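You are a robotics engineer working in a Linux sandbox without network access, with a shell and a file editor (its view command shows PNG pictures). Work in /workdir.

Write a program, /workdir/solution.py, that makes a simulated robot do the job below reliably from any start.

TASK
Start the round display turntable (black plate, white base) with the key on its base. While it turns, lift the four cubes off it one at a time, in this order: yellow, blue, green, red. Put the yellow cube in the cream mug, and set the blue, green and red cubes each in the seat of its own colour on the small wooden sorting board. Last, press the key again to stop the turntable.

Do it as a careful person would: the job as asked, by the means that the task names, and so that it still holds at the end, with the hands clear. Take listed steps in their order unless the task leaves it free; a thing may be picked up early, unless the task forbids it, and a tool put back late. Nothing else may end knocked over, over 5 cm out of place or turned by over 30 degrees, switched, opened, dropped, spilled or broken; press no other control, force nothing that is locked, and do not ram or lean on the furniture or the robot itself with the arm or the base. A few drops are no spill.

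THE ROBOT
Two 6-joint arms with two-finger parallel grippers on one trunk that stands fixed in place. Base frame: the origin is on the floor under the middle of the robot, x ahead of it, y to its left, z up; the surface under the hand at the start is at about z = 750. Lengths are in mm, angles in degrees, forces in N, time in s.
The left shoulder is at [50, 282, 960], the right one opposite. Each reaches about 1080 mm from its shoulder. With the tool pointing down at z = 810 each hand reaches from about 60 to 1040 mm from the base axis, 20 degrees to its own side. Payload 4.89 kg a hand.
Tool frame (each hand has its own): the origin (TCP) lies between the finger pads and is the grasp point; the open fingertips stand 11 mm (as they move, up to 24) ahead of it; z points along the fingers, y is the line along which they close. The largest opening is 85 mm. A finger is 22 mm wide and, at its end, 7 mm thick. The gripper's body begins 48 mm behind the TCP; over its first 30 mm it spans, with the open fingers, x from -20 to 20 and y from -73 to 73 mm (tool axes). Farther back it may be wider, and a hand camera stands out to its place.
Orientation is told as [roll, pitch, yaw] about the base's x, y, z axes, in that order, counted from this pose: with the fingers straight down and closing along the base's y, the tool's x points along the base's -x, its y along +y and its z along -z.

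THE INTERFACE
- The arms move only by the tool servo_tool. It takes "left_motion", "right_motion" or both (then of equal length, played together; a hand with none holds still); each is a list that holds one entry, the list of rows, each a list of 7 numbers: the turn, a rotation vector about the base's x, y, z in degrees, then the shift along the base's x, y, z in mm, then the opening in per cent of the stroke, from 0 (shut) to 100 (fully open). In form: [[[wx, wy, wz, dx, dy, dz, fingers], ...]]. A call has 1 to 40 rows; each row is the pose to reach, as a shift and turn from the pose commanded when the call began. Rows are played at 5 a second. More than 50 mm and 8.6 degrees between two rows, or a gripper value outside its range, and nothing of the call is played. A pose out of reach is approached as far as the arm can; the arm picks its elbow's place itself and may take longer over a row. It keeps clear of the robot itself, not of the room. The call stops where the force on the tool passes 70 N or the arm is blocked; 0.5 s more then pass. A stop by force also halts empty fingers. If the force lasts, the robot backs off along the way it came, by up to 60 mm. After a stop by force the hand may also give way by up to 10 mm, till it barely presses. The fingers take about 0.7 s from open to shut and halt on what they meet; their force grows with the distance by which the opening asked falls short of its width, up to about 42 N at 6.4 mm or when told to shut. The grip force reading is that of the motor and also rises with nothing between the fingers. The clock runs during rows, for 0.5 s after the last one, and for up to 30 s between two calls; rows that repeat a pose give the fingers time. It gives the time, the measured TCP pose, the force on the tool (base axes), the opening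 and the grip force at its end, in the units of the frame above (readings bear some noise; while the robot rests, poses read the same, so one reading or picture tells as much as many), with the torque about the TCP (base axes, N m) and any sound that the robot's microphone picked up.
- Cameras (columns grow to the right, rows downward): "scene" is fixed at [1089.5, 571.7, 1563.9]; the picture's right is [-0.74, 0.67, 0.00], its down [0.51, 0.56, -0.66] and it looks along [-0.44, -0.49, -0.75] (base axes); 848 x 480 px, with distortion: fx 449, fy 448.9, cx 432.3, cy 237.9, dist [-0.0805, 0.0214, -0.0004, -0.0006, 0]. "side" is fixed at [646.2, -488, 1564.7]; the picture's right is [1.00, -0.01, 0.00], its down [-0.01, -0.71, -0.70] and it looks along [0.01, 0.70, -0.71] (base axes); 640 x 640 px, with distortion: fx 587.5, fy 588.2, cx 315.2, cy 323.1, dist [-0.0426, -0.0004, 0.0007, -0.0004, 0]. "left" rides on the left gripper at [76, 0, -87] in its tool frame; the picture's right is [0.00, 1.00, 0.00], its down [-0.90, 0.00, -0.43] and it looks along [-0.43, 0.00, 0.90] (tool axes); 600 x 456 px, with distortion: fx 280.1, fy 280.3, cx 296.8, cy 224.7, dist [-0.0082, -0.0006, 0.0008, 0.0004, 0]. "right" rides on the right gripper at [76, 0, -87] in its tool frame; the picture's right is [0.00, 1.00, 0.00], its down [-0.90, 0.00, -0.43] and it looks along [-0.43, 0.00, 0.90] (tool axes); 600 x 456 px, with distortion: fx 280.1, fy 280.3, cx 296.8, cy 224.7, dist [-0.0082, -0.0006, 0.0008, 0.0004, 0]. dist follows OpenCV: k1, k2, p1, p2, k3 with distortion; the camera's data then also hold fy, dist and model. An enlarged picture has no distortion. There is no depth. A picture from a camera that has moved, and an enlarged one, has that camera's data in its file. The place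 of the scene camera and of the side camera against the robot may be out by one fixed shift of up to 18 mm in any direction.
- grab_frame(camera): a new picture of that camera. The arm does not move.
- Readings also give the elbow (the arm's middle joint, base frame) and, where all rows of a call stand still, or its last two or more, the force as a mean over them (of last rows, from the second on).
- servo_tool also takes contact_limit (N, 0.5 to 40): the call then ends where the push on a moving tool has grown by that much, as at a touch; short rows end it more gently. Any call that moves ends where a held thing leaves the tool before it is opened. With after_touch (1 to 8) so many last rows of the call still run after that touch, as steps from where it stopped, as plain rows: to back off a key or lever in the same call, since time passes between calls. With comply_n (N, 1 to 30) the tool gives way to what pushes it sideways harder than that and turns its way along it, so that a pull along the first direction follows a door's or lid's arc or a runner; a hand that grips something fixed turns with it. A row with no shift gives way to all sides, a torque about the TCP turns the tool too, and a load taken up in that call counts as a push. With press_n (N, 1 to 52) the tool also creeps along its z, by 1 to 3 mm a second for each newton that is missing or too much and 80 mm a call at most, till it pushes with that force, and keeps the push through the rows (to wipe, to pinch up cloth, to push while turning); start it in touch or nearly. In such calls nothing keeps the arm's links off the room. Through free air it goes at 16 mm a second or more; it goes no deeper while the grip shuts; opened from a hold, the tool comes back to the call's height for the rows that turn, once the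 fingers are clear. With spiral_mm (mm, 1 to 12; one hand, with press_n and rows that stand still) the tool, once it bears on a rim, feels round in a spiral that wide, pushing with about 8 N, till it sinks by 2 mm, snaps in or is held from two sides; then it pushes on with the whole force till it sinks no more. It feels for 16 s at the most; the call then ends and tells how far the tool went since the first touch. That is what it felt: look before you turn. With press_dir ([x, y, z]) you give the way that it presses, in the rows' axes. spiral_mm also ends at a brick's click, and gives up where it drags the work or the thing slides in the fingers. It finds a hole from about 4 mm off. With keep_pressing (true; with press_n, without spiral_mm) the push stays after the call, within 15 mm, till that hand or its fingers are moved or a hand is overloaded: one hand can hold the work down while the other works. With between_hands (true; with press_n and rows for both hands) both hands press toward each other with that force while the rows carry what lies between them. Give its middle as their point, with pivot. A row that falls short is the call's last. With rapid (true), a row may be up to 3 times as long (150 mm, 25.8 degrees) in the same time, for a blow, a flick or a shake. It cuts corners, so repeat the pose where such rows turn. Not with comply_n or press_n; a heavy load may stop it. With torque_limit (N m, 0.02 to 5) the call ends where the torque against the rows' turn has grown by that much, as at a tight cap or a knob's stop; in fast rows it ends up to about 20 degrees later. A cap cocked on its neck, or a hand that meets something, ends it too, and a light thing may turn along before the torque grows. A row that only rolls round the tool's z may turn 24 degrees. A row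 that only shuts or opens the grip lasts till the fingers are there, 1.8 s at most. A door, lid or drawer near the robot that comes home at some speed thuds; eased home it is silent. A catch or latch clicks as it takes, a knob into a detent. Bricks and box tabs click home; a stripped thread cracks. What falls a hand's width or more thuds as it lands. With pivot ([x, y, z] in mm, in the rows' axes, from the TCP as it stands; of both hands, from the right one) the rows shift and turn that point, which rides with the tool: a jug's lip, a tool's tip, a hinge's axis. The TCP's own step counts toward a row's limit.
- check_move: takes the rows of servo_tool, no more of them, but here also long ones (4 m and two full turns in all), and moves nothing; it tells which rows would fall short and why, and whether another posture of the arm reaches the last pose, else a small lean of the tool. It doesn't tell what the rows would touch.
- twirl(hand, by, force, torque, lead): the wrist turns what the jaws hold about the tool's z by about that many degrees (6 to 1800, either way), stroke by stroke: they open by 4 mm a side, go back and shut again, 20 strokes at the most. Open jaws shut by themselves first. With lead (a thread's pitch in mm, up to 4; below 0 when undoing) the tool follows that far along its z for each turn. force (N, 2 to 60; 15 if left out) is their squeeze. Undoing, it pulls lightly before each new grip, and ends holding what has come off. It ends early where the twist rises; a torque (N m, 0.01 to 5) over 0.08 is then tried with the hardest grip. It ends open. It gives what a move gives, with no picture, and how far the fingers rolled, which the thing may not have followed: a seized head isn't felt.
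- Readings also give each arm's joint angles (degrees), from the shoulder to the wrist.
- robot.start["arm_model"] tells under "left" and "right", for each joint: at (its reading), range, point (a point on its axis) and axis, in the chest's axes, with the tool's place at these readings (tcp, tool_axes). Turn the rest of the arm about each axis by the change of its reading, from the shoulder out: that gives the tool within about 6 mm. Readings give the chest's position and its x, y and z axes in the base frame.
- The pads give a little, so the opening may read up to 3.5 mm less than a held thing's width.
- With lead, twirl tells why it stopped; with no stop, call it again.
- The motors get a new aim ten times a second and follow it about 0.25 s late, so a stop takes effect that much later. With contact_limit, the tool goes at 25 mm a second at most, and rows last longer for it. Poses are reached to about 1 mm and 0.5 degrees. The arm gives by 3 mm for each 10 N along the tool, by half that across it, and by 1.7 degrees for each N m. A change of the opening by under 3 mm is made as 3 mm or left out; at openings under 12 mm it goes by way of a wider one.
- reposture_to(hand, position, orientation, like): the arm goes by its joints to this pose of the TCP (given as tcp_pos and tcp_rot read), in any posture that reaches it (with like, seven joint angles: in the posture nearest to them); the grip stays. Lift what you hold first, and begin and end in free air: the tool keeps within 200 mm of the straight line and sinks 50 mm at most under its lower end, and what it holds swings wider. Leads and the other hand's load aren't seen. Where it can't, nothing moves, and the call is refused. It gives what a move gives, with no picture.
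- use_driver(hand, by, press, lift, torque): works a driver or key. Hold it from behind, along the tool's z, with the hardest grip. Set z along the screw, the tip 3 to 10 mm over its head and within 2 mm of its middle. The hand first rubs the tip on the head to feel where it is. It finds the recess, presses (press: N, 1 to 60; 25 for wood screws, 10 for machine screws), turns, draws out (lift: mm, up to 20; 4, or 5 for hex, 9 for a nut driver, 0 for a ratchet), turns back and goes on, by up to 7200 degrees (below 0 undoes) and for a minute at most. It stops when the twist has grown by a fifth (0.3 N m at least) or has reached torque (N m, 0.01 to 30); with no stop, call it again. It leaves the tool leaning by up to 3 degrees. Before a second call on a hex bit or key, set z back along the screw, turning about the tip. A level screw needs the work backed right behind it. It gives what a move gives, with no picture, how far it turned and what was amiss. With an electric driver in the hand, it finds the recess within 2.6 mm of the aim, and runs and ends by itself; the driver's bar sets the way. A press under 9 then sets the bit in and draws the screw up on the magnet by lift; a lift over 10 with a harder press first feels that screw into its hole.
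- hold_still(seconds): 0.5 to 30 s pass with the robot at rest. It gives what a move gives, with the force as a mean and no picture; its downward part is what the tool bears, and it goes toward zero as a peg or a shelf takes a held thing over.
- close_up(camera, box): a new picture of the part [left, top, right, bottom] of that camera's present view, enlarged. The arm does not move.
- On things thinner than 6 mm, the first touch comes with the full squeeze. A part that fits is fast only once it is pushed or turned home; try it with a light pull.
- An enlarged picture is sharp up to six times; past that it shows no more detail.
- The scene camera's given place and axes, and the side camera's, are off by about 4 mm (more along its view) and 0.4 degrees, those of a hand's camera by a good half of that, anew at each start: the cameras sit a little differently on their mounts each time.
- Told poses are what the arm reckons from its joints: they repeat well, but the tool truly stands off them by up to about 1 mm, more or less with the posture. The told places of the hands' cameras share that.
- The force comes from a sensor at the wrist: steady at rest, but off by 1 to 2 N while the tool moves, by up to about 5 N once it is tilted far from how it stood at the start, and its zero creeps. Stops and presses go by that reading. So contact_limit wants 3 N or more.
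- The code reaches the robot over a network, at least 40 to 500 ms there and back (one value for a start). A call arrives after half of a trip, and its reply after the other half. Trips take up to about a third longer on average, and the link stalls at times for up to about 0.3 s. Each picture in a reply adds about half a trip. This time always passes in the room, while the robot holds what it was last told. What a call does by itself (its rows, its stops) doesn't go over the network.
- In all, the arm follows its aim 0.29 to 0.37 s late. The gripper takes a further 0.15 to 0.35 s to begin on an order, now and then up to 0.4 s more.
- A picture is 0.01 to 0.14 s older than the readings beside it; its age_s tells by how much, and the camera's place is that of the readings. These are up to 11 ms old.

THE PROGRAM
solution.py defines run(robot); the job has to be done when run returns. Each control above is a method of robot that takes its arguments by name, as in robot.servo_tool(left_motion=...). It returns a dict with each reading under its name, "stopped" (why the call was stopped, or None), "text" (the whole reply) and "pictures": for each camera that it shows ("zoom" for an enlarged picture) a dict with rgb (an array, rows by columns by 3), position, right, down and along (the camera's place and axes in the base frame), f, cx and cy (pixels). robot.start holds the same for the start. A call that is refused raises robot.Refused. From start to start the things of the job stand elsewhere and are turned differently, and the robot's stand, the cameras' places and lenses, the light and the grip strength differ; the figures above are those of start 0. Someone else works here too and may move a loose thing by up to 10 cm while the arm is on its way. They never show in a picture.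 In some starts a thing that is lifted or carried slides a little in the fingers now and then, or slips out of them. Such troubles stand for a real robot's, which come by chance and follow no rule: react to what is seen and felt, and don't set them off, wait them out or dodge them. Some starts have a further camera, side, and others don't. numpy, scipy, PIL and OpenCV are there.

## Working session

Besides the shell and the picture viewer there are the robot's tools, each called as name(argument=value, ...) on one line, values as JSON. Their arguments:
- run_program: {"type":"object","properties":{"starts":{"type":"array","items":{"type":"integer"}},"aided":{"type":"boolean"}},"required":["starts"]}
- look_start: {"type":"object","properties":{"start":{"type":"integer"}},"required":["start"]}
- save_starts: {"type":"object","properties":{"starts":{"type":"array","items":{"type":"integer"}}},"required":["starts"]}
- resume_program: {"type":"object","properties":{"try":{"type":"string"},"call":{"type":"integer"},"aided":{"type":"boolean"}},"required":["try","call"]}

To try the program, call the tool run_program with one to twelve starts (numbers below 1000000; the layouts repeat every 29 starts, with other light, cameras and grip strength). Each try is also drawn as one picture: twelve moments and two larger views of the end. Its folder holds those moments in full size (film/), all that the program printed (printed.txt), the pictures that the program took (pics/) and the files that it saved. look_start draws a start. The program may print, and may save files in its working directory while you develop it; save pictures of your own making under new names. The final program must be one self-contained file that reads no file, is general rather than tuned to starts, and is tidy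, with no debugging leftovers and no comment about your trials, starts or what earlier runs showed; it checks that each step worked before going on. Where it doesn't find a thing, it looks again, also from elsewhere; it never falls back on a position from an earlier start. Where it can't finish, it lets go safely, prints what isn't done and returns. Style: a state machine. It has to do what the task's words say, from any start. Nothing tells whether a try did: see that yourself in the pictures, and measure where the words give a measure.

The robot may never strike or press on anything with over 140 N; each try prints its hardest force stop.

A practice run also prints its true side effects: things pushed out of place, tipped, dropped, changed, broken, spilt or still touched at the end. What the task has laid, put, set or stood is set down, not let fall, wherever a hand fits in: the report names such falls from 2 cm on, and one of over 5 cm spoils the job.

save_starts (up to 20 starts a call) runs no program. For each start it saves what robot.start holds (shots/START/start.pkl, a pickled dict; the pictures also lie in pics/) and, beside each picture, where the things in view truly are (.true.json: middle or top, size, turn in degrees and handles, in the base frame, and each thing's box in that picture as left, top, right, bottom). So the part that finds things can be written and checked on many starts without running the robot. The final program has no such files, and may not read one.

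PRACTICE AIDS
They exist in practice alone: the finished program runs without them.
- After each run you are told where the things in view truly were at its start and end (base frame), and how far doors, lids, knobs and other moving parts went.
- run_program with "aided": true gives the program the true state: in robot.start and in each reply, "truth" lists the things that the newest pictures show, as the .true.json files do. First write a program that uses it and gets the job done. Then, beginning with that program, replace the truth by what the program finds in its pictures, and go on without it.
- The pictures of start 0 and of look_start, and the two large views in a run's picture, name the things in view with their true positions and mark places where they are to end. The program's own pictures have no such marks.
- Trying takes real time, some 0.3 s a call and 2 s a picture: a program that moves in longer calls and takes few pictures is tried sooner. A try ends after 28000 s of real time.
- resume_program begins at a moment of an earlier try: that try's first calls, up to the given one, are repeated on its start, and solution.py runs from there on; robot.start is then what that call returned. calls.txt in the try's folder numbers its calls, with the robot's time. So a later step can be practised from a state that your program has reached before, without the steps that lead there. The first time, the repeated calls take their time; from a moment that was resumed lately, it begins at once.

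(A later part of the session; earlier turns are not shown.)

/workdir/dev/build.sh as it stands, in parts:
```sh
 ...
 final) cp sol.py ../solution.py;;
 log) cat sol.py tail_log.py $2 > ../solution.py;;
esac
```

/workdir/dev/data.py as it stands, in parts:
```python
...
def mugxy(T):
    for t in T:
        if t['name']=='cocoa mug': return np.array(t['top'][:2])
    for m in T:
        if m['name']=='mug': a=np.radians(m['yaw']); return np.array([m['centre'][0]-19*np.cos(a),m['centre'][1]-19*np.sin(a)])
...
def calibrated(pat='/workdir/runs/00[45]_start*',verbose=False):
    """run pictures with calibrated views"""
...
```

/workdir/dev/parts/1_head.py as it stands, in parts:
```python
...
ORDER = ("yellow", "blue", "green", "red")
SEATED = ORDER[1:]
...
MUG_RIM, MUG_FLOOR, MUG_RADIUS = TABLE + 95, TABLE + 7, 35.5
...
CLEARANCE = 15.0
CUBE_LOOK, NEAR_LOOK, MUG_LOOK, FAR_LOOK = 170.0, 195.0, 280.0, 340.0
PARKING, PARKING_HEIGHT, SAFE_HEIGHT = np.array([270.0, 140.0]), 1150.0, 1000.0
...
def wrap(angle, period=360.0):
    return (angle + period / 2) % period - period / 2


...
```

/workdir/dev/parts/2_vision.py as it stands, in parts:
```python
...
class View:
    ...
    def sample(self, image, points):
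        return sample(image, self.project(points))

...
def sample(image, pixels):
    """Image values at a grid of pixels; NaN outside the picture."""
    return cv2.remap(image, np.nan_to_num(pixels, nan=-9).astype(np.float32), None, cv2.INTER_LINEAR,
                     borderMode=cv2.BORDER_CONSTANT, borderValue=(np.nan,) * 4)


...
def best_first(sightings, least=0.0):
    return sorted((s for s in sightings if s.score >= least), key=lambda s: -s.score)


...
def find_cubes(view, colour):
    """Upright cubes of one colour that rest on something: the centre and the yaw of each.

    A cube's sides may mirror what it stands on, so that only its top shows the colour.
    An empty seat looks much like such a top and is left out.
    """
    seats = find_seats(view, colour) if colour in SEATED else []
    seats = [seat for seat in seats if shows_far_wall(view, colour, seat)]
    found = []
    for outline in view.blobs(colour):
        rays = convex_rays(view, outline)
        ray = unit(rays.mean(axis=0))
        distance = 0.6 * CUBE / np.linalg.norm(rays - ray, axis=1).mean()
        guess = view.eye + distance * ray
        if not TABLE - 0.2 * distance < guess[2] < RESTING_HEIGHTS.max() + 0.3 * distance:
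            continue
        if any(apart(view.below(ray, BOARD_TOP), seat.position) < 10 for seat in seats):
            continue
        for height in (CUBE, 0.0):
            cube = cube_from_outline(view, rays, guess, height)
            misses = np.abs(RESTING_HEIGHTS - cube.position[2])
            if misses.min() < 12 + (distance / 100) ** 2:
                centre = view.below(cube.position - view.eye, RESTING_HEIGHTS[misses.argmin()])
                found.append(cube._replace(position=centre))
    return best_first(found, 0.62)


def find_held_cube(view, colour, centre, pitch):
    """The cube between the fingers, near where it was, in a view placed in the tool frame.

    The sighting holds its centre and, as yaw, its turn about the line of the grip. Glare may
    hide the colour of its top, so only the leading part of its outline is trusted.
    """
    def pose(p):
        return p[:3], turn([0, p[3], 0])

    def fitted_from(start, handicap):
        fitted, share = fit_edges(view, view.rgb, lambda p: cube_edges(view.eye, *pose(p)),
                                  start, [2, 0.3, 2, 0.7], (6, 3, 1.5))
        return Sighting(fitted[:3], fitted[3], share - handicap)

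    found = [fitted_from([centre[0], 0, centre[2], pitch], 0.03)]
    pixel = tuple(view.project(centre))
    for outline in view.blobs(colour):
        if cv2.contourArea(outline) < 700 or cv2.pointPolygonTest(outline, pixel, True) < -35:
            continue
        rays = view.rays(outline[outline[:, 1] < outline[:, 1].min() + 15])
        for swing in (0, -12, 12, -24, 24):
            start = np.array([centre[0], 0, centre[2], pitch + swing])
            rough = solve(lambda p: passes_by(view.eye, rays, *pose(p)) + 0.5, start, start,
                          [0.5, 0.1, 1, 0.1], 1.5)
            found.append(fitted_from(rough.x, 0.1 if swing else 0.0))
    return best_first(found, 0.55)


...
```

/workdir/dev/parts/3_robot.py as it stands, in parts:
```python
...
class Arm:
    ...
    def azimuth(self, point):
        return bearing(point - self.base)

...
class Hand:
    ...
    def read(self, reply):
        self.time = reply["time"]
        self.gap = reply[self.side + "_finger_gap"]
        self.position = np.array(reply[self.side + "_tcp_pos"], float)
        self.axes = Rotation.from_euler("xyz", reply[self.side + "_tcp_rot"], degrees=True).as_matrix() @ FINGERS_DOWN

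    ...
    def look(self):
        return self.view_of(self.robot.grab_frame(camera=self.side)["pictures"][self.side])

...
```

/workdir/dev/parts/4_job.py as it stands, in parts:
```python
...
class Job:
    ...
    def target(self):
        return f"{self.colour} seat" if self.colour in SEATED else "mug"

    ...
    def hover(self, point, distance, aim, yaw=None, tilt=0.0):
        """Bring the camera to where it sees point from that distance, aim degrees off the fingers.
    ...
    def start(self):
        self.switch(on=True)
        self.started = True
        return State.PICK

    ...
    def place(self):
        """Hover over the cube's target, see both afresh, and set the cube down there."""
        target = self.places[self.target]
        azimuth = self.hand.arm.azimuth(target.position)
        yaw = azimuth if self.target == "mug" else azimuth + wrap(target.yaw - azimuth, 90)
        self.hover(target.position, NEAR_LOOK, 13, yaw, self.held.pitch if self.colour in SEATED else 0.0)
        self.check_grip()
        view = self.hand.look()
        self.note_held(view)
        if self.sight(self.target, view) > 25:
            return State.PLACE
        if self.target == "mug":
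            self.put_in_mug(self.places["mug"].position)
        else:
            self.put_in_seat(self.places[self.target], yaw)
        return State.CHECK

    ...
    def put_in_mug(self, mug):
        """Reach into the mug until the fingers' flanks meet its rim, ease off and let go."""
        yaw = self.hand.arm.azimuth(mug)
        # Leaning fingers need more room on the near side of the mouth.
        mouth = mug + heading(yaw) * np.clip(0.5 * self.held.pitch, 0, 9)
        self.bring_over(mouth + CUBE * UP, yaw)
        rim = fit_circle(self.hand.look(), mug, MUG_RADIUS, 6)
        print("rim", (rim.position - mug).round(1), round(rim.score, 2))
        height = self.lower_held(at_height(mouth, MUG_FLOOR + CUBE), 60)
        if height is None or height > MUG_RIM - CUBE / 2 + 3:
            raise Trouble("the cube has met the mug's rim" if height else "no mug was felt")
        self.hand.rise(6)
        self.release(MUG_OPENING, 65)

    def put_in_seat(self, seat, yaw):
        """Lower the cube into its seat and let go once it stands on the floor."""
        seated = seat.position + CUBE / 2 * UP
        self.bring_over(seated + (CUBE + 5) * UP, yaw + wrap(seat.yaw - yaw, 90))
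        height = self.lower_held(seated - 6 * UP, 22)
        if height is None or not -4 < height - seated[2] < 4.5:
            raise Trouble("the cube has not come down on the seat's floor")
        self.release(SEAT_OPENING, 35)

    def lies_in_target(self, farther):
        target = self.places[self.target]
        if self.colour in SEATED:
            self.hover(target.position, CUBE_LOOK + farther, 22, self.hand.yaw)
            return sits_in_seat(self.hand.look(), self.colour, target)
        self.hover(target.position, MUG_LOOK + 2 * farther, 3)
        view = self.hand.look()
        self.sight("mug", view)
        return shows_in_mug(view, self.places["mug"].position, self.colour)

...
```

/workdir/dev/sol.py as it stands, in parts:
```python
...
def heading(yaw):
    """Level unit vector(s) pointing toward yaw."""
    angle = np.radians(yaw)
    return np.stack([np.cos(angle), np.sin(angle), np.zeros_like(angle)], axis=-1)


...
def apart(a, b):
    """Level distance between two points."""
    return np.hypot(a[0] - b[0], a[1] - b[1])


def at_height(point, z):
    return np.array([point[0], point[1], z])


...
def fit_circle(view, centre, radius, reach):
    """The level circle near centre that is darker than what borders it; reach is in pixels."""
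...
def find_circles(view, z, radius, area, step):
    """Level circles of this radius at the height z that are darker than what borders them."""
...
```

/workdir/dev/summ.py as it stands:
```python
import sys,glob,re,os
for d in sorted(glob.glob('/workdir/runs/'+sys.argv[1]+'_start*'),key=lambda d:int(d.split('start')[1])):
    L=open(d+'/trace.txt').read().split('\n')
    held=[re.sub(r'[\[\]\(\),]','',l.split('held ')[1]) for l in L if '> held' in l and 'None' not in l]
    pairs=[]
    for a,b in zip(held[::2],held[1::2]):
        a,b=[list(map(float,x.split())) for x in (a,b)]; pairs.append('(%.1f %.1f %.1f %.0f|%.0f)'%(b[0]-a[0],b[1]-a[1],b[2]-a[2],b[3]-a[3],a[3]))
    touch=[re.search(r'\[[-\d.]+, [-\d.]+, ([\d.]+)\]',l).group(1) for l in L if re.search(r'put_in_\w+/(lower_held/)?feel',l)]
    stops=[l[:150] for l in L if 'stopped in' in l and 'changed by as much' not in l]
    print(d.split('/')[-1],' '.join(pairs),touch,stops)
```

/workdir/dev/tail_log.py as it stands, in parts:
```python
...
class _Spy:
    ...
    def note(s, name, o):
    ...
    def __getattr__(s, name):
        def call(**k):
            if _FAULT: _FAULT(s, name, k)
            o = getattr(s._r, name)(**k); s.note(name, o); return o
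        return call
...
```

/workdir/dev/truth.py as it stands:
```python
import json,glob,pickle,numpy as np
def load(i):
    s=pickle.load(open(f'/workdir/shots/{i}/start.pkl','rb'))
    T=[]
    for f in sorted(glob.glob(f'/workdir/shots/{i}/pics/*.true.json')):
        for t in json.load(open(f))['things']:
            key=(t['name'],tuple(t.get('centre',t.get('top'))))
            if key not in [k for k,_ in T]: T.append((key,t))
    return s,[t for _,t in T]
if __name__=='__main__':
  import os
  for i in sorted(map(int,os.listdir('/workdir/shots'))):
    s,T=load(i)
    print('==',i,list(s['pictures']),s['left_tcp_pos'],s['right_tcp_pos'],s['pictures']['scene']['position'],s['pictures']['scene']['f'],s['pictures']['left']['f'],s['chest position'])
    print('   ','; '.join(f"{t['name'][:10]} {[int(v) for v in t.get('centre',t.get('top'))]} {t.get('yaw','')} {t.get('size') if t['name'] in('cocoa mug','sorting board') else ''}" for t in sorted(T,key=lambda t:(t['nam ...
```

run_program(starts=[13,17,23,24,25,26,27,28])

```text
start 13: the program ran to its end; ended at 200 s after 100 calls; force stops 0; side effects: none; picture: runs/011_start13/film.png
truly, at the start (base frame, mm): turntable key middle [675.0, 103.0, 772.0], slid to -0.0 (shut 0.0, open 2.0); cube middle [742.0, 35.0, 892.0], turned -135.0 degrees; cocoa mug top [966.0, 37.0, 757.0], turned -18.0 degrees; cube middle [742.0, 35.0, 862.0], turned -135.0 degrees; blue seat of the sorting board top [520.0, -145.0, 756.0], turned -135.0 degrees; cube middle [742.0, 35.0, 832.0], turned -135.0 degrees; green seat of the sorting board top [559.0, -106.0, 756.0], turned -135.0 degrees; cube middle [742.0, 35.0, 802.0], turned -135.0 degrees; red seat of the sorting board top [598.0,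 -67.0, 756.0], turned -135.0 degrees; barrel plug middle [765.0, -295.0, 755.0], turned 63.0 degrees; ferrite bead middle [820.0, -317.0, 756.0], turned 65.0 degrees; bauble middle [1009.0, -377.0, 1032.0], turned -105.0 degrees; sorting board middle [559.0, -106.0, 758.0], turned -135.0 degrees; turntable plate middle [742.0, 35.0, 784.0], turned to 0.0 degrees (shut 0.0, open 360.0); bauble middle [1087.0, -293.0, 1110.0], turned -137.0 degrees; bauble middle [1064.0, -370.0, 1188.0], turned -112.0 degrees
truly, at the end (base frame, mm): turntable key middle [675.0, 103.0, 772.0], slid to -0.0 (shut 0.0, open 2.0); cube middle [973.0, 34.0, 772.0], turned 157.0 degrees; cube middle [520.0, -145.0, 771.0], turned -45.0 degrees; blue seat of the sorting board top [520.0, -145.0, 756.0], turned -135.0 degrees; cube middle [559.0, -106.0, 771.0], turned -45.0 degrees; green seat of the sorting board top [559.0, -106.0, 756.0], turned -135.0 degrees; cube middle [597.0, -67.0, 771.0], turned -45.0 degrees; red seat of the sorting board top [598.0, -67.0, 756.0], turned -135.0 degrees
truly, parts that move: turntable key slides from 0 (shut) to 2 (open) mm: -0 at the start, -0 to -0 on the way, -0 at the end; turntable plate turns from 0 (shut) to 360 (open) degrees: 0 at the start, 0 to 3715.4 on the way, 3715.4 at the end; read key slides from 0 (shut) to 2 (open) mm: -0 at the start, -0 to -0 on the way, -0 at the end
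rim [-0.2  0.3  0. ] 0.35
The yellow cube is in the mug.
The blue cube is in the blue seat.
The green cube is in the green seat.
The red cube is in the red seat.
The job is done.

start 17: the program ran to its end; ended at 198 s after 100 calls; force stops 0; side effects: none; picture: runs/011_start17/film.png
truly, at the start (base frame, mm): turntable key middle [685.0, 22.0, 772.0], slid to -0.0 (shut 0.0, open 2.0); cube middle [753.0, -46.0, 892.0], turned -135.0 degrees; cocoa mug top [1006.0, -27.0, 757.0], turned -48.0 degrees; cube middle [753.0, -46.0, 862.0], turned -135.0 degrees; blue seat of the sorting board top [530.0, -226.0, 756.0], turned -135.0 degrees; cube middle [753.0, -46.0, 832.0], turned -135.0 degrees; green seat of the sorting board top [569.0, -187.0, 756.0], turned -135.0 degrees; cube middle [753.0, -46.0, 802.0], turned -135.0 degrees; red seat of the sorting board top [608.0, -148.0, 756.0], turned -135.0 degrees; sorting board middle [569.0, -187.0, 758.0], turned -135.0 degrees; barrel plug middle [765.0, -437.0, 755.0], turned 63.0 degrees; ferrite bead middle [820.0, -459.0, 756.0], turned 65.0 degrees; turntable plate middle [753.0, -46.0, 784.0], turned to 0.0 degrees (shut 0.0, open 360.0); display turntable middle [742.0, -35.0, 765.0], turned -135.0 degrees
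truly, at the end (base frame, mm): turntable key middle [685.0, 22.0, 772.0], slid to -0.0 (shut 0.0, open 2.0); cube middle [1012.0, -24.0, 772.0], turned 112.0 degrees; cocoa mug top [1005.0, -27.0, 757.0], turned -48.0 degrees; cube middle [530.0, -226.0, 771.0], turned -45.0 degrees; blue seat of the sorting board top [530.0, -226.0, 756.0], turned -135.0 degrees; cube middle [569.0, -188.0, 771.0], turned -45.0 degrees; green seat of the sorting board top [569.0, -187.0, 756.0], turned -135.0 degrees; cube middle [608.0, -149.0, 771.0], turned -45.0 degrees; red seat of the sorting board top [608.0, -148.0, 756.0], turned -135.0 degrees
truly, parts that move: turntable key slides from 0 (shut) to 2 (open) mm: -0 at the start, -0 to -0 on the way, -0 at the end; turntable plate turns from 0 (shut) to 360 (open) degrees: 0 at the start, 0 to 3664.5 on the way, 3664.5 at the end; read key slides from 0 (shut) to 2 (open) mm: -0 at the start, -0 to -0 on the way, -0 at the end
rim [ 0.8 -0.2  0. ] 0.6
The yellow cube is in the mug.
The blue cube is in the blue seat.
The green cube is in the green seat.
The red cube is in the red seat.
The job is done.

start 23: the program ran to its end; ended at 202 s after 100 calls; force stops 0; side effects: none; picture: runs/011_start23/film.png
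truly, at the start (base frame, mm): turntable key middle [604.0, -38.0, 772.0], slid to -0.0 (shut 0.0, open 2.0); cube middle [672.0, -106.0, 892.0], turned -135.0 degrees; cocoa mug top [976.0, -21.0, 757.0], turned -154.0 degrees; cube middle [672.0, -106.0, 862.0], turned -135.0 degrees; blue seat of the sorting board top [449.0, -286.0, 756.0], turned -135.0 degrees; cube middle [672.0, -106.0, 832.0], turned -135.0 degrees; green seat of the sorting board top [488.0, -247.0, 756.0], turned -135.0 degrees; cube middle [672.0, -106.0, 802.0], turned -135.0 degrees; red seat of the sorting board top [527.0, -209.0, 756.0], turned -135.0 degrees; bauble middle [974.0, -483.0, 1032.0], turned -105.0 degrees; barrel plug middle [730.0, -402.0, 755.0], turned 63.0 degrees; ferrite bead middle [785.0, -423.0, 756.0], turned 65.0 degrees; bauble middle [1029.0, -476.0, 1188.0], turned -112.0 degrees; bauble middle [1051.0, -400.0, 1110.0], turned -137.0 degrees; bauble middle [1062.0, -359.0, 1032.0], turned -146.0 degrees; pine cone ornament middle [1017.0, -465.0, 878.0], turned -114.0 degrees
truly, at the end (base frame, mm): turntable key middle [604.0, -38.0, 772.0], slid to -0.0 (shut 0.0, open 2.0); cube middle [983.0, -18.0, 772.0], turned 113.0 degrees; cocoa mug top [976.0, -21.0, 757.0], turned -154.0 degrees; cube middle [449.0, -287.0, 771.0], turned -45.0 degrees; blue seat of the sorting board top [449.0, -286.0, 756.0], turned -135.0 degrees; cube middle [487.0, -247.0, 771.0], turned 45.0 degrees; green seat of the sorting board top [488.0, -247.0, 756.0], turned -135.0 degrees; cube middle [527.0, -209.0, 771.0], turned 45.0 degrees; red seat of the sorting board top [527.0, -209.0, 756.0], turned -135.0 degrees
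truly, parts that move: turntable key slides from 0 (shut) to 2 (open) mm: -0 at the start, -0 to -0 on the way, -0 at the end; turntable plate turns from 0 (shut) to 360 (open) degrees: 0 at the start, 0 to 3750.9 on the way, 3750.9 at the end; read key slides from 0 (shut) to 2 (open) mm: -0 at the start, -0 to -0 on the way, -0 at the end
rim [ 0.1 -0.1  0. ] 0.3
The yellow cube is in the mug.
The blue cube is in the blue seat.
The green cube is in the green seat.
The red cube is in the red seat.
The job is done.

start 24: the program ran to its end; ended at 230 s after 101 calls; force stops 0; side effects: none; picture: runs/011_start24/film.png
truly, at the start (base frame, mm): turntable key middle [735.0, 43.0, 772.0], slid to -0.0 (shut 0.0, open 2.0); cube middle [803.0, -25.0, 892.0], turned -135.0 degrees; cocoa mug top [990.0, 119.0, 757.0], turned -103.0 degrees; cube middle [803.0, -25.0, 862.0], turned -135.0 degrees; blue seat of the sorting board top [580.0, -205.0, 756.0], turned -135.0 degrees; cube middle [803.0, -25.0, 832.0], turned -135.0 degrees; green seat of the sorting board top [619.0, -166.0, 756.0], turned -135.0 degrees; cube middle [803.0, -25.0, 802.0], turned -135.0 degrees; red seat of the sorting board top [658.0, -127.0, 756.0], turned -135.0 degrees; sorting board middle [619.0, -166.0, 758.0], turned -135.0 degrees; barrel plug middle [730.0, -331.0, 755.0], turned 63.0 degrees; bauble middle [974.0, -412.0, 1032.0], turned -105.0 degrees; ferrite bead middle [785.0, -353.0, 756.0], turned 65.0 degrees
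truly, at the end (base frame, mm): turntable key middle [735.0, 43.0, 772.0], slid to -0.0 (shut 0.0, open 2.0); cube middle [998.0, 116.0, 772.0], turned 72.0 degrees; cocoa mug top [990.0, 119.0, 757.0], turned -103.0 degrees; cube middle [580.0, -205.0, 771.0], turned -45.0 degrees; blue seat of the sorting board top [580.0, -205.0, 756.0], turned -135.0 degrees; cube middle [619.0, -166.0, 771.0], turned 45.0 degrees; green seat of the sorting board top [619.0, -166.0, 756.0], turned -135.0 degrees; cube middle [658.0, -127.0, 771.0], turned 135.0 degrees; red seat of the sorting board top [658.0, -127.0, 756.0], turned -135.0 degrees
truly, parts that move: turntable key slides from 0 (shut) to 2 (open) mm: -0 at the start, -0 to -0 on the way, -0 at the end; turntable plate turns from 0 (shut) to 360 (open) degrees: -0 at the start, -0 to 4326.9 on the way, 4326.9 at the end; read key slides from 0 (shut) to 2 (open) mm: -0 at the start, -0 to -0 on the way, -0 at the end
rim [-0.7  0.3  0. ] 0.47
The yellow cube is in the mug.
The blue cube is in the blue seat.
The green cube is in the green seat.
The red cube is in the red seat.
The job is done.

start 25: the program ran to its end; ended at 196 s after 100 calls; force stops 0; side effects: none; picture: runs/011_start25/film.png
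truly, at the start (base frame, mm): turntable key middle [747.0, 105.0, 772.0], slid to -0.0 (shut 0.0, open 2.0); cube middle [815.0, 37.0, 892.0], turned -135.0 degrees; cocoa mug top [1027.0, 210.0, 757.0], turned -82.0 degrees; cube middle [815.0, 37.0, 862.0], turned -135.0 degrees; blue seat of the sorting board top [592.0, -143.0, 756.0], turned -135.0 degrees; cube middle [815.0, 37.0, 832.0], turned -135.0 degrees; green seat of the sorting board top [631.0, -105.0, 756.0], turned -135.0 degrees; cube middle [815.0, 37.0, 802.0], turned -135.0 degrees; red seat of the sorting board top [670.0, -66.0, 756.0], turned -135.0 degrees; turntable plate middle [815.0, 37.0, 784.0], turned to 0.0 degrees (shut 0.0, open 360.0); sorting board middle [631.0, -105.0, 758.0], turned -135.0 degrees; display turntable middle [803.0, 48.0, 765.0], turned -135.0 degrees; barrel plug middle [765.0, -366.0, 755.0], turned 63.0 degrees
truly, at the end (base frame, mm): turntable key middle [747.0, 105.0, 772.0], slid to -0.0 (shut 0.0, open 2.0); cube middle [1036.0, 210.0, 772.0], turned 166.0 degrees; cocoa mug top [1027.0, 209.0, 757.0], turned -82.0 degrees; cube middle [592.0, -144.0, 771.0], turned -135.0 degrees; blue seat of the sorting board top [592.0, -143.0, 756.0], turned -135.0 degrees; cube middle [631.0, -104.0, 771.0], turned -135.0 degrees; green seat of the sorting board top [631.0, -105.0, 756.0], turned -135.0 degrees; cube middle [670.0, -66.0, 771.0], turned -135.0 degrees; red seat of the sorting board top [670.0, -66.0, 756.0], turned -135.0 degrees
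truly, parts that move: turntable key slides from 0 (shut) to 2 (open) mm: -0 at the start, -0 to -0 on the way, -0 at the end; turntable plate turns from 0 (shut) to 360 (open) degrees: 0 at the start, 0 to 3604 on the way, 3604 at the end; read key slides from 0 (shut) to 2 (open) mm: -0 at the start, -0 to -0 on the way, -0 at the end
rim [-0.4 -0.1  0. ] 0.53
The yellow cube is in the mug.
The blue cube is in the blue seat.
The green cube is in the green seat.
The red cube is in the red seat.
The job is done.

start 26: the program ran to its end; ended at 230 s after 100 calls; force stops 0; side effects: none; picture: runs/011_start26/film.png
truly, at the start (base frame, mm): turntable key middle [645.0, 133.0, 772.0], slid to -0.0 (shut 0.0, open 2.0); cube middle [713.0, 65.0, 892.0], turned -135.0 degrees; cocoa mug top [904.0, 106.0, 757.0], turned 73.0 degrees; cube middle [713.0, 65.0, 862.0], turned -135.0 degrees; blue seat of the sorting board top [490.0, -115.0, 756.0], turned -135.0 degrees; cube middle [713.0, 65.0, 832.0], turned -135.0 degrees; green seat of the sorting board top [529.0, -76.0, 756.0], turned -135.0 degrees; cube middle [713.0, 65.0, 802.0], turned -135.0 degrees; red seat of the sorting board top [568.0, -37.0, 756.0], turned -135.0 degrees; sorting board middle [529.0, -76.0, 758.0], turned -135.0 degrees; barrel plug middle [765.0, -366.0, 755.0], turned 63.0 degrees; turntable plate middle [713.0, 65.0, 784.0], turned to 0.0 degrees (shut 0.0, open 360.0); display turntable middle [701.0, 77.0, 765.0], turned -135.0 degrees; ferrite bead middle [820.0, -388.0, 756.0], turned 65.0 degrees; bauble middle [1009.0, -448.0, 1032.0], turned -105.0 degrees
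truly, at the end (base frame, mm): turntable key middle [645.0, 133.0, 772.0], slid to -0.0 (shut 0.0, open 2.0); cube middle [903.0, 108.0, 772.0], turned -110.0 degrees; cube middle [489.0, -115.0, 771.0], turned 134.0 degrees; blue seat of the sorting board top [490.0, -115.0, 756.0], turned -135.0 degrees; cube middle [528.0, -76.0, 771.0], turned -45.0 degrees; green seat of the sorting board top [529.0, -76.0, 756.0], turned -135.0 degrees; cube middle [568.0, -38.0, 771.0], turned 45.0 degrees; red seat of the sorting board top [568.0, -37.0, 756.0], turned -135.0 degrees
truly, parts that move: turntable key slides from 0 (shut) to 2 (open) mm: -0 at the start, -0 to -0 on the way, -0 at the end; turntable plate turns from 0 (shut) to 360 (open) degrees: 0 at the start, 0 to 4278.4 on the way, 4278.4 at the end; read key slides from 0 (shut) to 2 (open) mm: -0 at the start, -0 to -0 on the way, -0 at the end
rim [-0.9  0.1  0. ] 0.48
The yellow cube is in the mug.
The blue cube is in the blue seat.
The green cube is in the green seat.
The red cube is in the red seat.
The job is done.

start 27: the program ran to its end; ended at 207 s after 101 calls; force stops 0; side effects: none; picture: runs/011_start27/film.png
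truly, at the start (base frame, mm): turntable key middle [650.0, 57.0, 772.0], slid to -0.0 (shut 0.0, open 2.0); cube middle [718.0, -10.0, 892.0], turned -135.0 degrees; cocoa mug top [941.0, 165.0, 757.0], turned -173.0 degrees; cube middle [718.0, -10.0, 862.0], turned -135.0 degrees; blue seat of the sorting board top [495.0, -191.0, 756.0], turned -135.0 degrees; cube middle [718.0, -10.0, 832.0], turned -135.0 degrees; green seat of the sorting board top [534.0, -152.0, 756.0], turned -135.0 degrees; cube middle [718.0, -10.0, 802.0], turned -135.0 degrees; red seat of the sorting board top [573.0, -113.0, 756.0], turned -135.0 degrees; turntable plate middle [718.0, -10.0, 784.0], turned to 0.0 degrees (shut 0.0, open 360.0); sorting board middle [534.0, -152.0, 758.0], turned -135.0 degrees; display turntable middle [706.0, 1.0, 765.0], turned -135.0 degrees; mug middle [923.0, 163.0, 797.0], turned -173.0 degrees
truly, at the end (base frame, mm): turntable key middle [650.0, 57.0, 772.0], slid to -0.0 (shut 0.0, open 2.0); cube middle [945.0, 163.0, 772.0], turned -16.0 degrees; cocoa mug top [941.0, 165.0, 757.0], turned -173.0 degrees; cube middle [496.0, -191.0, 771.0], turned 136.0 degrees; blue seat of the sorting board top [495.0, -191.0, 756.0], turned -135.0 degrees; cube middle [534.0, -152.0, 771.0], turned 136.0 degrees; green seat of the sorting board top [534.0, -152.0, 756.0], turned -135.0 degrees; cube middle [572.0, -112.0, 771.0], turned 135.0 degrees; red seat of the sorting board top [573.0, -113.0, 756.0], turned -135.0 degrees
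truly, parts that move: turntable key slides from 0 (shut) to 2 (open) mm: -0 at the start, -0 to -0 on the way, -0 at the end; turntable plate turns from 0 (shut) to 360 (open) degrees: 0 at the start, 0 to 3884.3 on the way, 3884.3 at the end; read key slides from 0 (shut) to 2 (open) mm: -0 at the start, -0 to -0 on the way, -0 at the end
rim [-0.5  0.5  0. ] 0.45
The yellow cube is in the mug.
The blue cube is in the blue seat.
The green cube is in the green seat.
The red cube is in the red seat.
The job is done.

start 28: the program ran to its end; ended at 241 s after 100 calls; force stops 0; side effects: none; picture: runs/011_start28/film.png
truly, at the start (base frame, mm): turntable key middle [797.0, 84.0, 772.0], slid to -0.0 (shut 0.0, open 2.0); cube middle [865.0, 16.0, 892.0], turned -135.0 degrees; cocoa mug top [1055.0, 241.0, 757.0], turned -109.0 degrees; cube middle [865.0, 16.0, 862.0], turned -135.0 degrees; blue seat of the sorting board top [642.0, -164.0, 756.0], turned -135.0 degrees; cube middle [865.0, 16.0, 832.0], turned -135.0 degrees; green seat of the sorting board top [681.0, -125.0, 756.0], turned -135.0 degrees; cube middle [865.0, 16.0, 802.0], turned -135.0 degrees; red seat of the sorting board top [720.0, -86.0, 756.0], turned -135.0 degrees
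truly, at the end (base frame, mm): turntable key middle [797.0, 84.0, 772.0], slid to -0.0 (shut 0.0, open 2.0); cube middle [1064.0, 239.0, 772.0], turned -10.0 degrees; cocoa mug top [1055.0, 241.0, 757.0], turned -109.0 degrees; cube middle [642.0, -164.0, 771.0], turned -45.0 degrees; blue seat of the sorting board top [642.0, -164.0, 756.0], turned -135.0 degrees; cube middle [681.0, -124.0, 771.0], turned 135.0 degrees; green seat of the sorting board top [681.0, -125.0, 756.0], turned -135.0 degrees; cube middle [719.0, -86.0, 771.0], turned -45.0 degrees; red seat of the sorting board top [720.0, -86.0, 756.0], turned -135.0 degrees; turntable plate middle [865.0, 16.0, 784.0], turned to 4597.6 degrees (shut 0.0, open 360.0); display turntable middle [853.0, 28.0, 765.0], turned -135.0 degrees; mug middle [1049.0, 224.0, 797.0], turned -109.0 degrees; sorting board middle [681.0, -125.0, 758.0], turned -135.0 degrees; read key middle [1232.0, 231.0, 776.0], slid to -0.0 (shut 0.0, open 2.0)
truly, parts that move: turntable key slides from 0 (shut) to 2 (open) mm: -0 at the start, -0 to -0 on the way, -0 at the end; turntable plate turns from 0 (shut) to 360 (open) degrees: -0 at the start, -0 to 4597.6 on the way, 4597.6 at the end; read key slides from 0 (shut) to 2 (open) mm: -0 at the start, -0 to -0 on the way, -0 at the end
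rim [-0.5  0.2  0. ] 0.65
The yellow cube is in the mug.
The blue cube is in the blue seat.
The green cube is in the green seat.
The red cube is in the red seat.
The job is done.
```

```bash
cd /workdir/dev; python summ.py 011
```

```text
011_start13 (1.7 0.0 3.0 0|24) (0.3 0.0 -0.1 0|0) (-0.3 -0.0 -0.1 0|0) (-0.3 0.0 1.2 0|0) ['832.5', '791.6', '795.5', '792.0'] []
011_start17 (-2.2 -0.0 1.4 0|33) (-2.1 -0.3 2.5 0|0) (-2.0 0.2 0.2 0|0) (-1.8 0.1 0.7 0|0) ['838.4', '793.6', '791.7', '790.2'] []
011_start23 (0.5 0.0 1.8 0|27) (-0.6 -0.1 0.0 0|0) (-0.3 -0.3 0.1 0|0) (-0.7 0.1 -0.8 0|0) ['834.9', '791.5', '791.3', '791.3'] []
011_start24 (0.1 -0.1 0.6 0|24) (0.1 -0.1 -0.6 0|0) (0.0 -0.0 -0.3 0|0) (-0.0 -0.1 -0.6 0|0) ['832.6', '791.2', '791.6', '791.2'] []
011_start25 (-0.4 -0.2 -0.2 0|27) (0.3 -0.0 5.5 0|0) (0.4 -0.0 2.3 0|0) (-0.6 -0.0 -0.1 0|0) ['833.9', '797.7', '794.3', '791.1'] []
011_start26 (0.3 -0.1 0.5 0|6) (-1.1 0.1 0.8 0|0) (-1.3 -0.0 0.8 0|0) (-0.3 0.1 0.1 0|0) ['828.5', '791.7', '791.7', '791.6'] []
011_start27 (0.8 0.1 -0.8 0|9) (0.7 -0.1 0.2 0|0) (0.1 -0.3 -0.4 0|0) (-1.0 -0.0 2.6 0|0) ['829.0', '792.3', '791.6', '794.1'] []
011_start28 (0.5 0.1 0.0 0|33) (0.1 0.1 -0.6 0|6) (0.0 -0.2 0.6 0|3) (-0.7 0.0 0.5 0|3) ['836.4', '792.2', '792.2', '791.8'] []
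```

```bash
cd /workdir/dev; cat > t_rim.py <<'EOF'
import sol,numpy as np,sys
from data import *
rng=np.random.default_rng(0); G=[];B=[];F=[]
for e in calibrated('/workdir/runs/0[01][019]_start*'):
    if 'put_in_mug' not in e['tag']: continue
    v=e['view']; m=mugxy(e['T'])
    if m is None: continue
    m=sol.at_height(m,845); r=sol.fit_circle(v,m,35.5,4); G.append((r.score,sol.apart(r.position,m)))
    f=list(sol.find_circles(v,845,35.5,(m[:2]-150,m[:2]+150),1.5)); F.append([(round(s.score,2),round(sol.apart(s.position,m),1)) for s in f[:2]])
    for k in range(40):
        h=m+sol.heading(rng.uniform(0,360))*rng.uniform(12,100); r=sol.fit_circle(v,h,35.5,4); B.append((r.score,sol.apart(r.position,h)))
G=np.array(G);B=np.array(B); print(np.sort(G[:,0]).round(2),G[:,1].max()); print(np.sort(B[B[:,1]<3,0])[-25:].round(2),len(B)); print(F)
EOF
python t_rim.py
```

```text
[0.3  0.3  0.38 0.43 0.45 0.45 0.47 0.48 0.48 0.52 0.52 0.52 0.52 0.53
 0.53 0.57 0.6  0.62 0.63 0.67 0.72 0.83] 2.5563197429355546
[0.15 0.15 0.15 0.15 0.15 0.15 0.17 0.17 0.17 0.17 0.17 0.17 0.17 0.17
 0.17 0.17 0.18 0.18 0.18 0.18 0.2  0.2  0.2  0.22 0.22] 880
[[(np.float64(0.62), np.float64(0.7)), (0.26, np.float64(48.3))], [(np.float64(0.46), np.float64(0.5)), (0.25, np.float64(34.6))], [(np.float64(0.53), np.float64(1.0)), (0.25, np.float64(41.0))], [(np.float64(0.67), np.float64(1.3)), (np.float64(0.27), np.float64(40.2))], [(np.float64(0.7), np.float64(2.0)), (np.float64(0.34), np.float64(94.6))], [(np.float64(0.36), np.float64(108.8)), (np.float64(0.39), np.float64(1.1))], [(np.float64(0.47), np.float64(1.1)), (np.float64(0.31), np.float64(40.3))], [(np.float64(0.66), np.float64(0.6)), (0.26, np.float64(36.7))], [(np.float64(0.65), np.float64(1.6)), (0.24, np.float64(46.8))], [(np.float64(0.75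), np.float64(0.4)), (0.23, np.float64(40.8))], [(np.float64(0.91), np.float64(2.7)), (np.float64(0.36), np.float64(159.0))], [(np.float64(0.76), np.float64(0.7))], [(np.float64(0.66), np.float64(0.7)), (0.26, np.float64(47.4))], [(np.float64(0.72), np.float64(1.9)), (np.float64(0.32), np.float64(90.7))], [(np.float64(0.63), np.float64(0.8)), (0.26, np.float64(47.5))], [(np.float64(0.71), np.float64(1.8)), (np.float64(0.32), np.float64(91.1))], [(np.float64(0.55), np.float64(0.4)), (np.float64(0.24), np.float64(45.5))], [(np.float64(0.63), np.float64(0.6)), (np.float64(0.38), np.float64(108.2))], [(np.float64(0.66), np.float64(1.6)), (np.float64(0.35), np.float64(75.2))], [(np.float64(0.51), np.float64(1.0)), (np.float64(0.37), np.float64(125.2))], [(np.float64(0.48), np.float64(0.5)), (np.float64(0.31), np.float64(73.3))], [(np.float64(0.73), np.float64(1.6)), (np.float64(0.27), np.float64(45.5))]]
```

```bash
cd /workdir/dev; python - <<'EOF'
def sub(f,a,b,n=1):
    s=open(f).read(); assert s.count(a)==1,(f,a,s.count(a)); open(f,'w').write(s.replace(a,b))
H,V,R,J=['parts/'+x for x in('1_head.py','2_vision.py','3_robot.py','4_job.py')]
sub(J,'''        rim = fit_circle(self.hand.look(), mug, MUG_RADIUS, 6)
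        print("rim", (rim.position - mug).round(1), round(rim.score, 2))
''','')
sub(J,'''        azimuth = self.hand.arm.azimuth(target.position)
        yaw = azimuth if self.target == "mug" else azimuth + wrap(target.yaw - azimuth, 90)
        self.hover(target.position, NEAR_LOOK, 13, yaw, self.held.pitch if self.colour in SEATED else 0.0)
''','''        yaw = self.hand.arm.azimuth(target.position)
        if self.colour in SEATED:
            yaw += wrap(target.yaw - yaw, 90)
            self.hover(target.position, NEAR_LOOK, 13, yaw, max(self.held.pitch, 0.0))
        else:
            self.hover(target.position, RIM_LOOK, 12)
''')
sub(J,'''        if self.target == "mug":
            self.put_in_mug(self.places["mug"].position)
        else:
            self.put_in_seat(self.places[self.target], yaw)
''','''        if self.colour in SEATED:
            self.put_in_seat(self.places[self.target], yaw)
        else:
            self.put_in_mug(self.places["mug"].position)
''')
sub(J,"not -4 < height - seated[2] < 4.5","not -4 < height - seated[2] < 7")
sub(H,"CUBE_LOOK, NEAR_LOOK, MUG_LOOK, FAR_LOOK = 170.0, 195.0, 280.0, 340.0","RIM_LOOK, CUBE_LOOK, NEAR_LOOK, MUG_LOOK, FAR_LOOK = 150.0, 170.0, 195.0, 280.0, 340.0")
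sub(V,"    return best_first(found, 0.62)\n","    return best_first(found, 0.55)\n")
s=open('tail_log.py').read()
s=s.replace("            if _FAULT: _FAULT(s, name, k)\n            o = getattr(s._r, name)(**k); s.note(name, o); return o","            o = _FAULT(s, name, k) if _FAULT else None\n            if o is None: o = getattr(s._r, name)(**k)\n            s.note(name, o); return o")
open('tail_log.py','w').write(s)
EOF
cat > fault_drop.py <<'EOF'

import random as _random
_plan = None
def _FAULT(spy, name, k):
    global _plan
    job = spy.job
    if _plan is None:
        rng = _random.Random(str(spy.start['left_tcp_pos']) + str(spy.start['pictures']['scene']['f']) + 'a')
        _plan = {c: (rng.choice(['travel', 'travel', 'travel', 'over', 'lift', 'lower']), rng.random()) for c in rng.sample(ORDER, 3)}
        print('PLAN', {c: (p, round(x, 2)) for c, (p, x) in _plan.items()})
    if name != 'servo_tool' or not job or not job.to_do or job.colour not in _plan: return
    phase, x = _plan[job.colour]; stack = [f.name for f in _tb.extract_stack()]
    key = job.hand.side + '_motion' if job.hand else None
    if key not in k: return
    rows = k[key][0]
    if phase == 'lift' and 'take' in stack and rows[-1][6] == 0 and not job.held: r = len(rows) - 3 + int(2 * x)
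    elif phase == 'travel' and 'place' in stack and 'hover' in stack: r = int(x * (len(rows) - 1))
    elif phase == 'over' and 'bring_over' in stack: r = int(x * (len(rows) - 1))
    elif phase == 'lower' and 'lower_held' in stack: r = int(x * 4)
    else: return
    del _plan[job.colour]
    rows = rows[:r] + [row[:6] + [48] for row in rows[r:r + 3]]
    spy._r.servo_tool(**{key: [rows]})
    o = spy._r.servo_tool(**{key: [[[0] * 6 + [0]] * 2]})
    o['stopped'] = 'INJECTED drop at ' + str(o[job.hand.side + '_tcp_pos'])
    return o
EOF
sh build.sh log fault_drop.py
```

```text
(no output)
```

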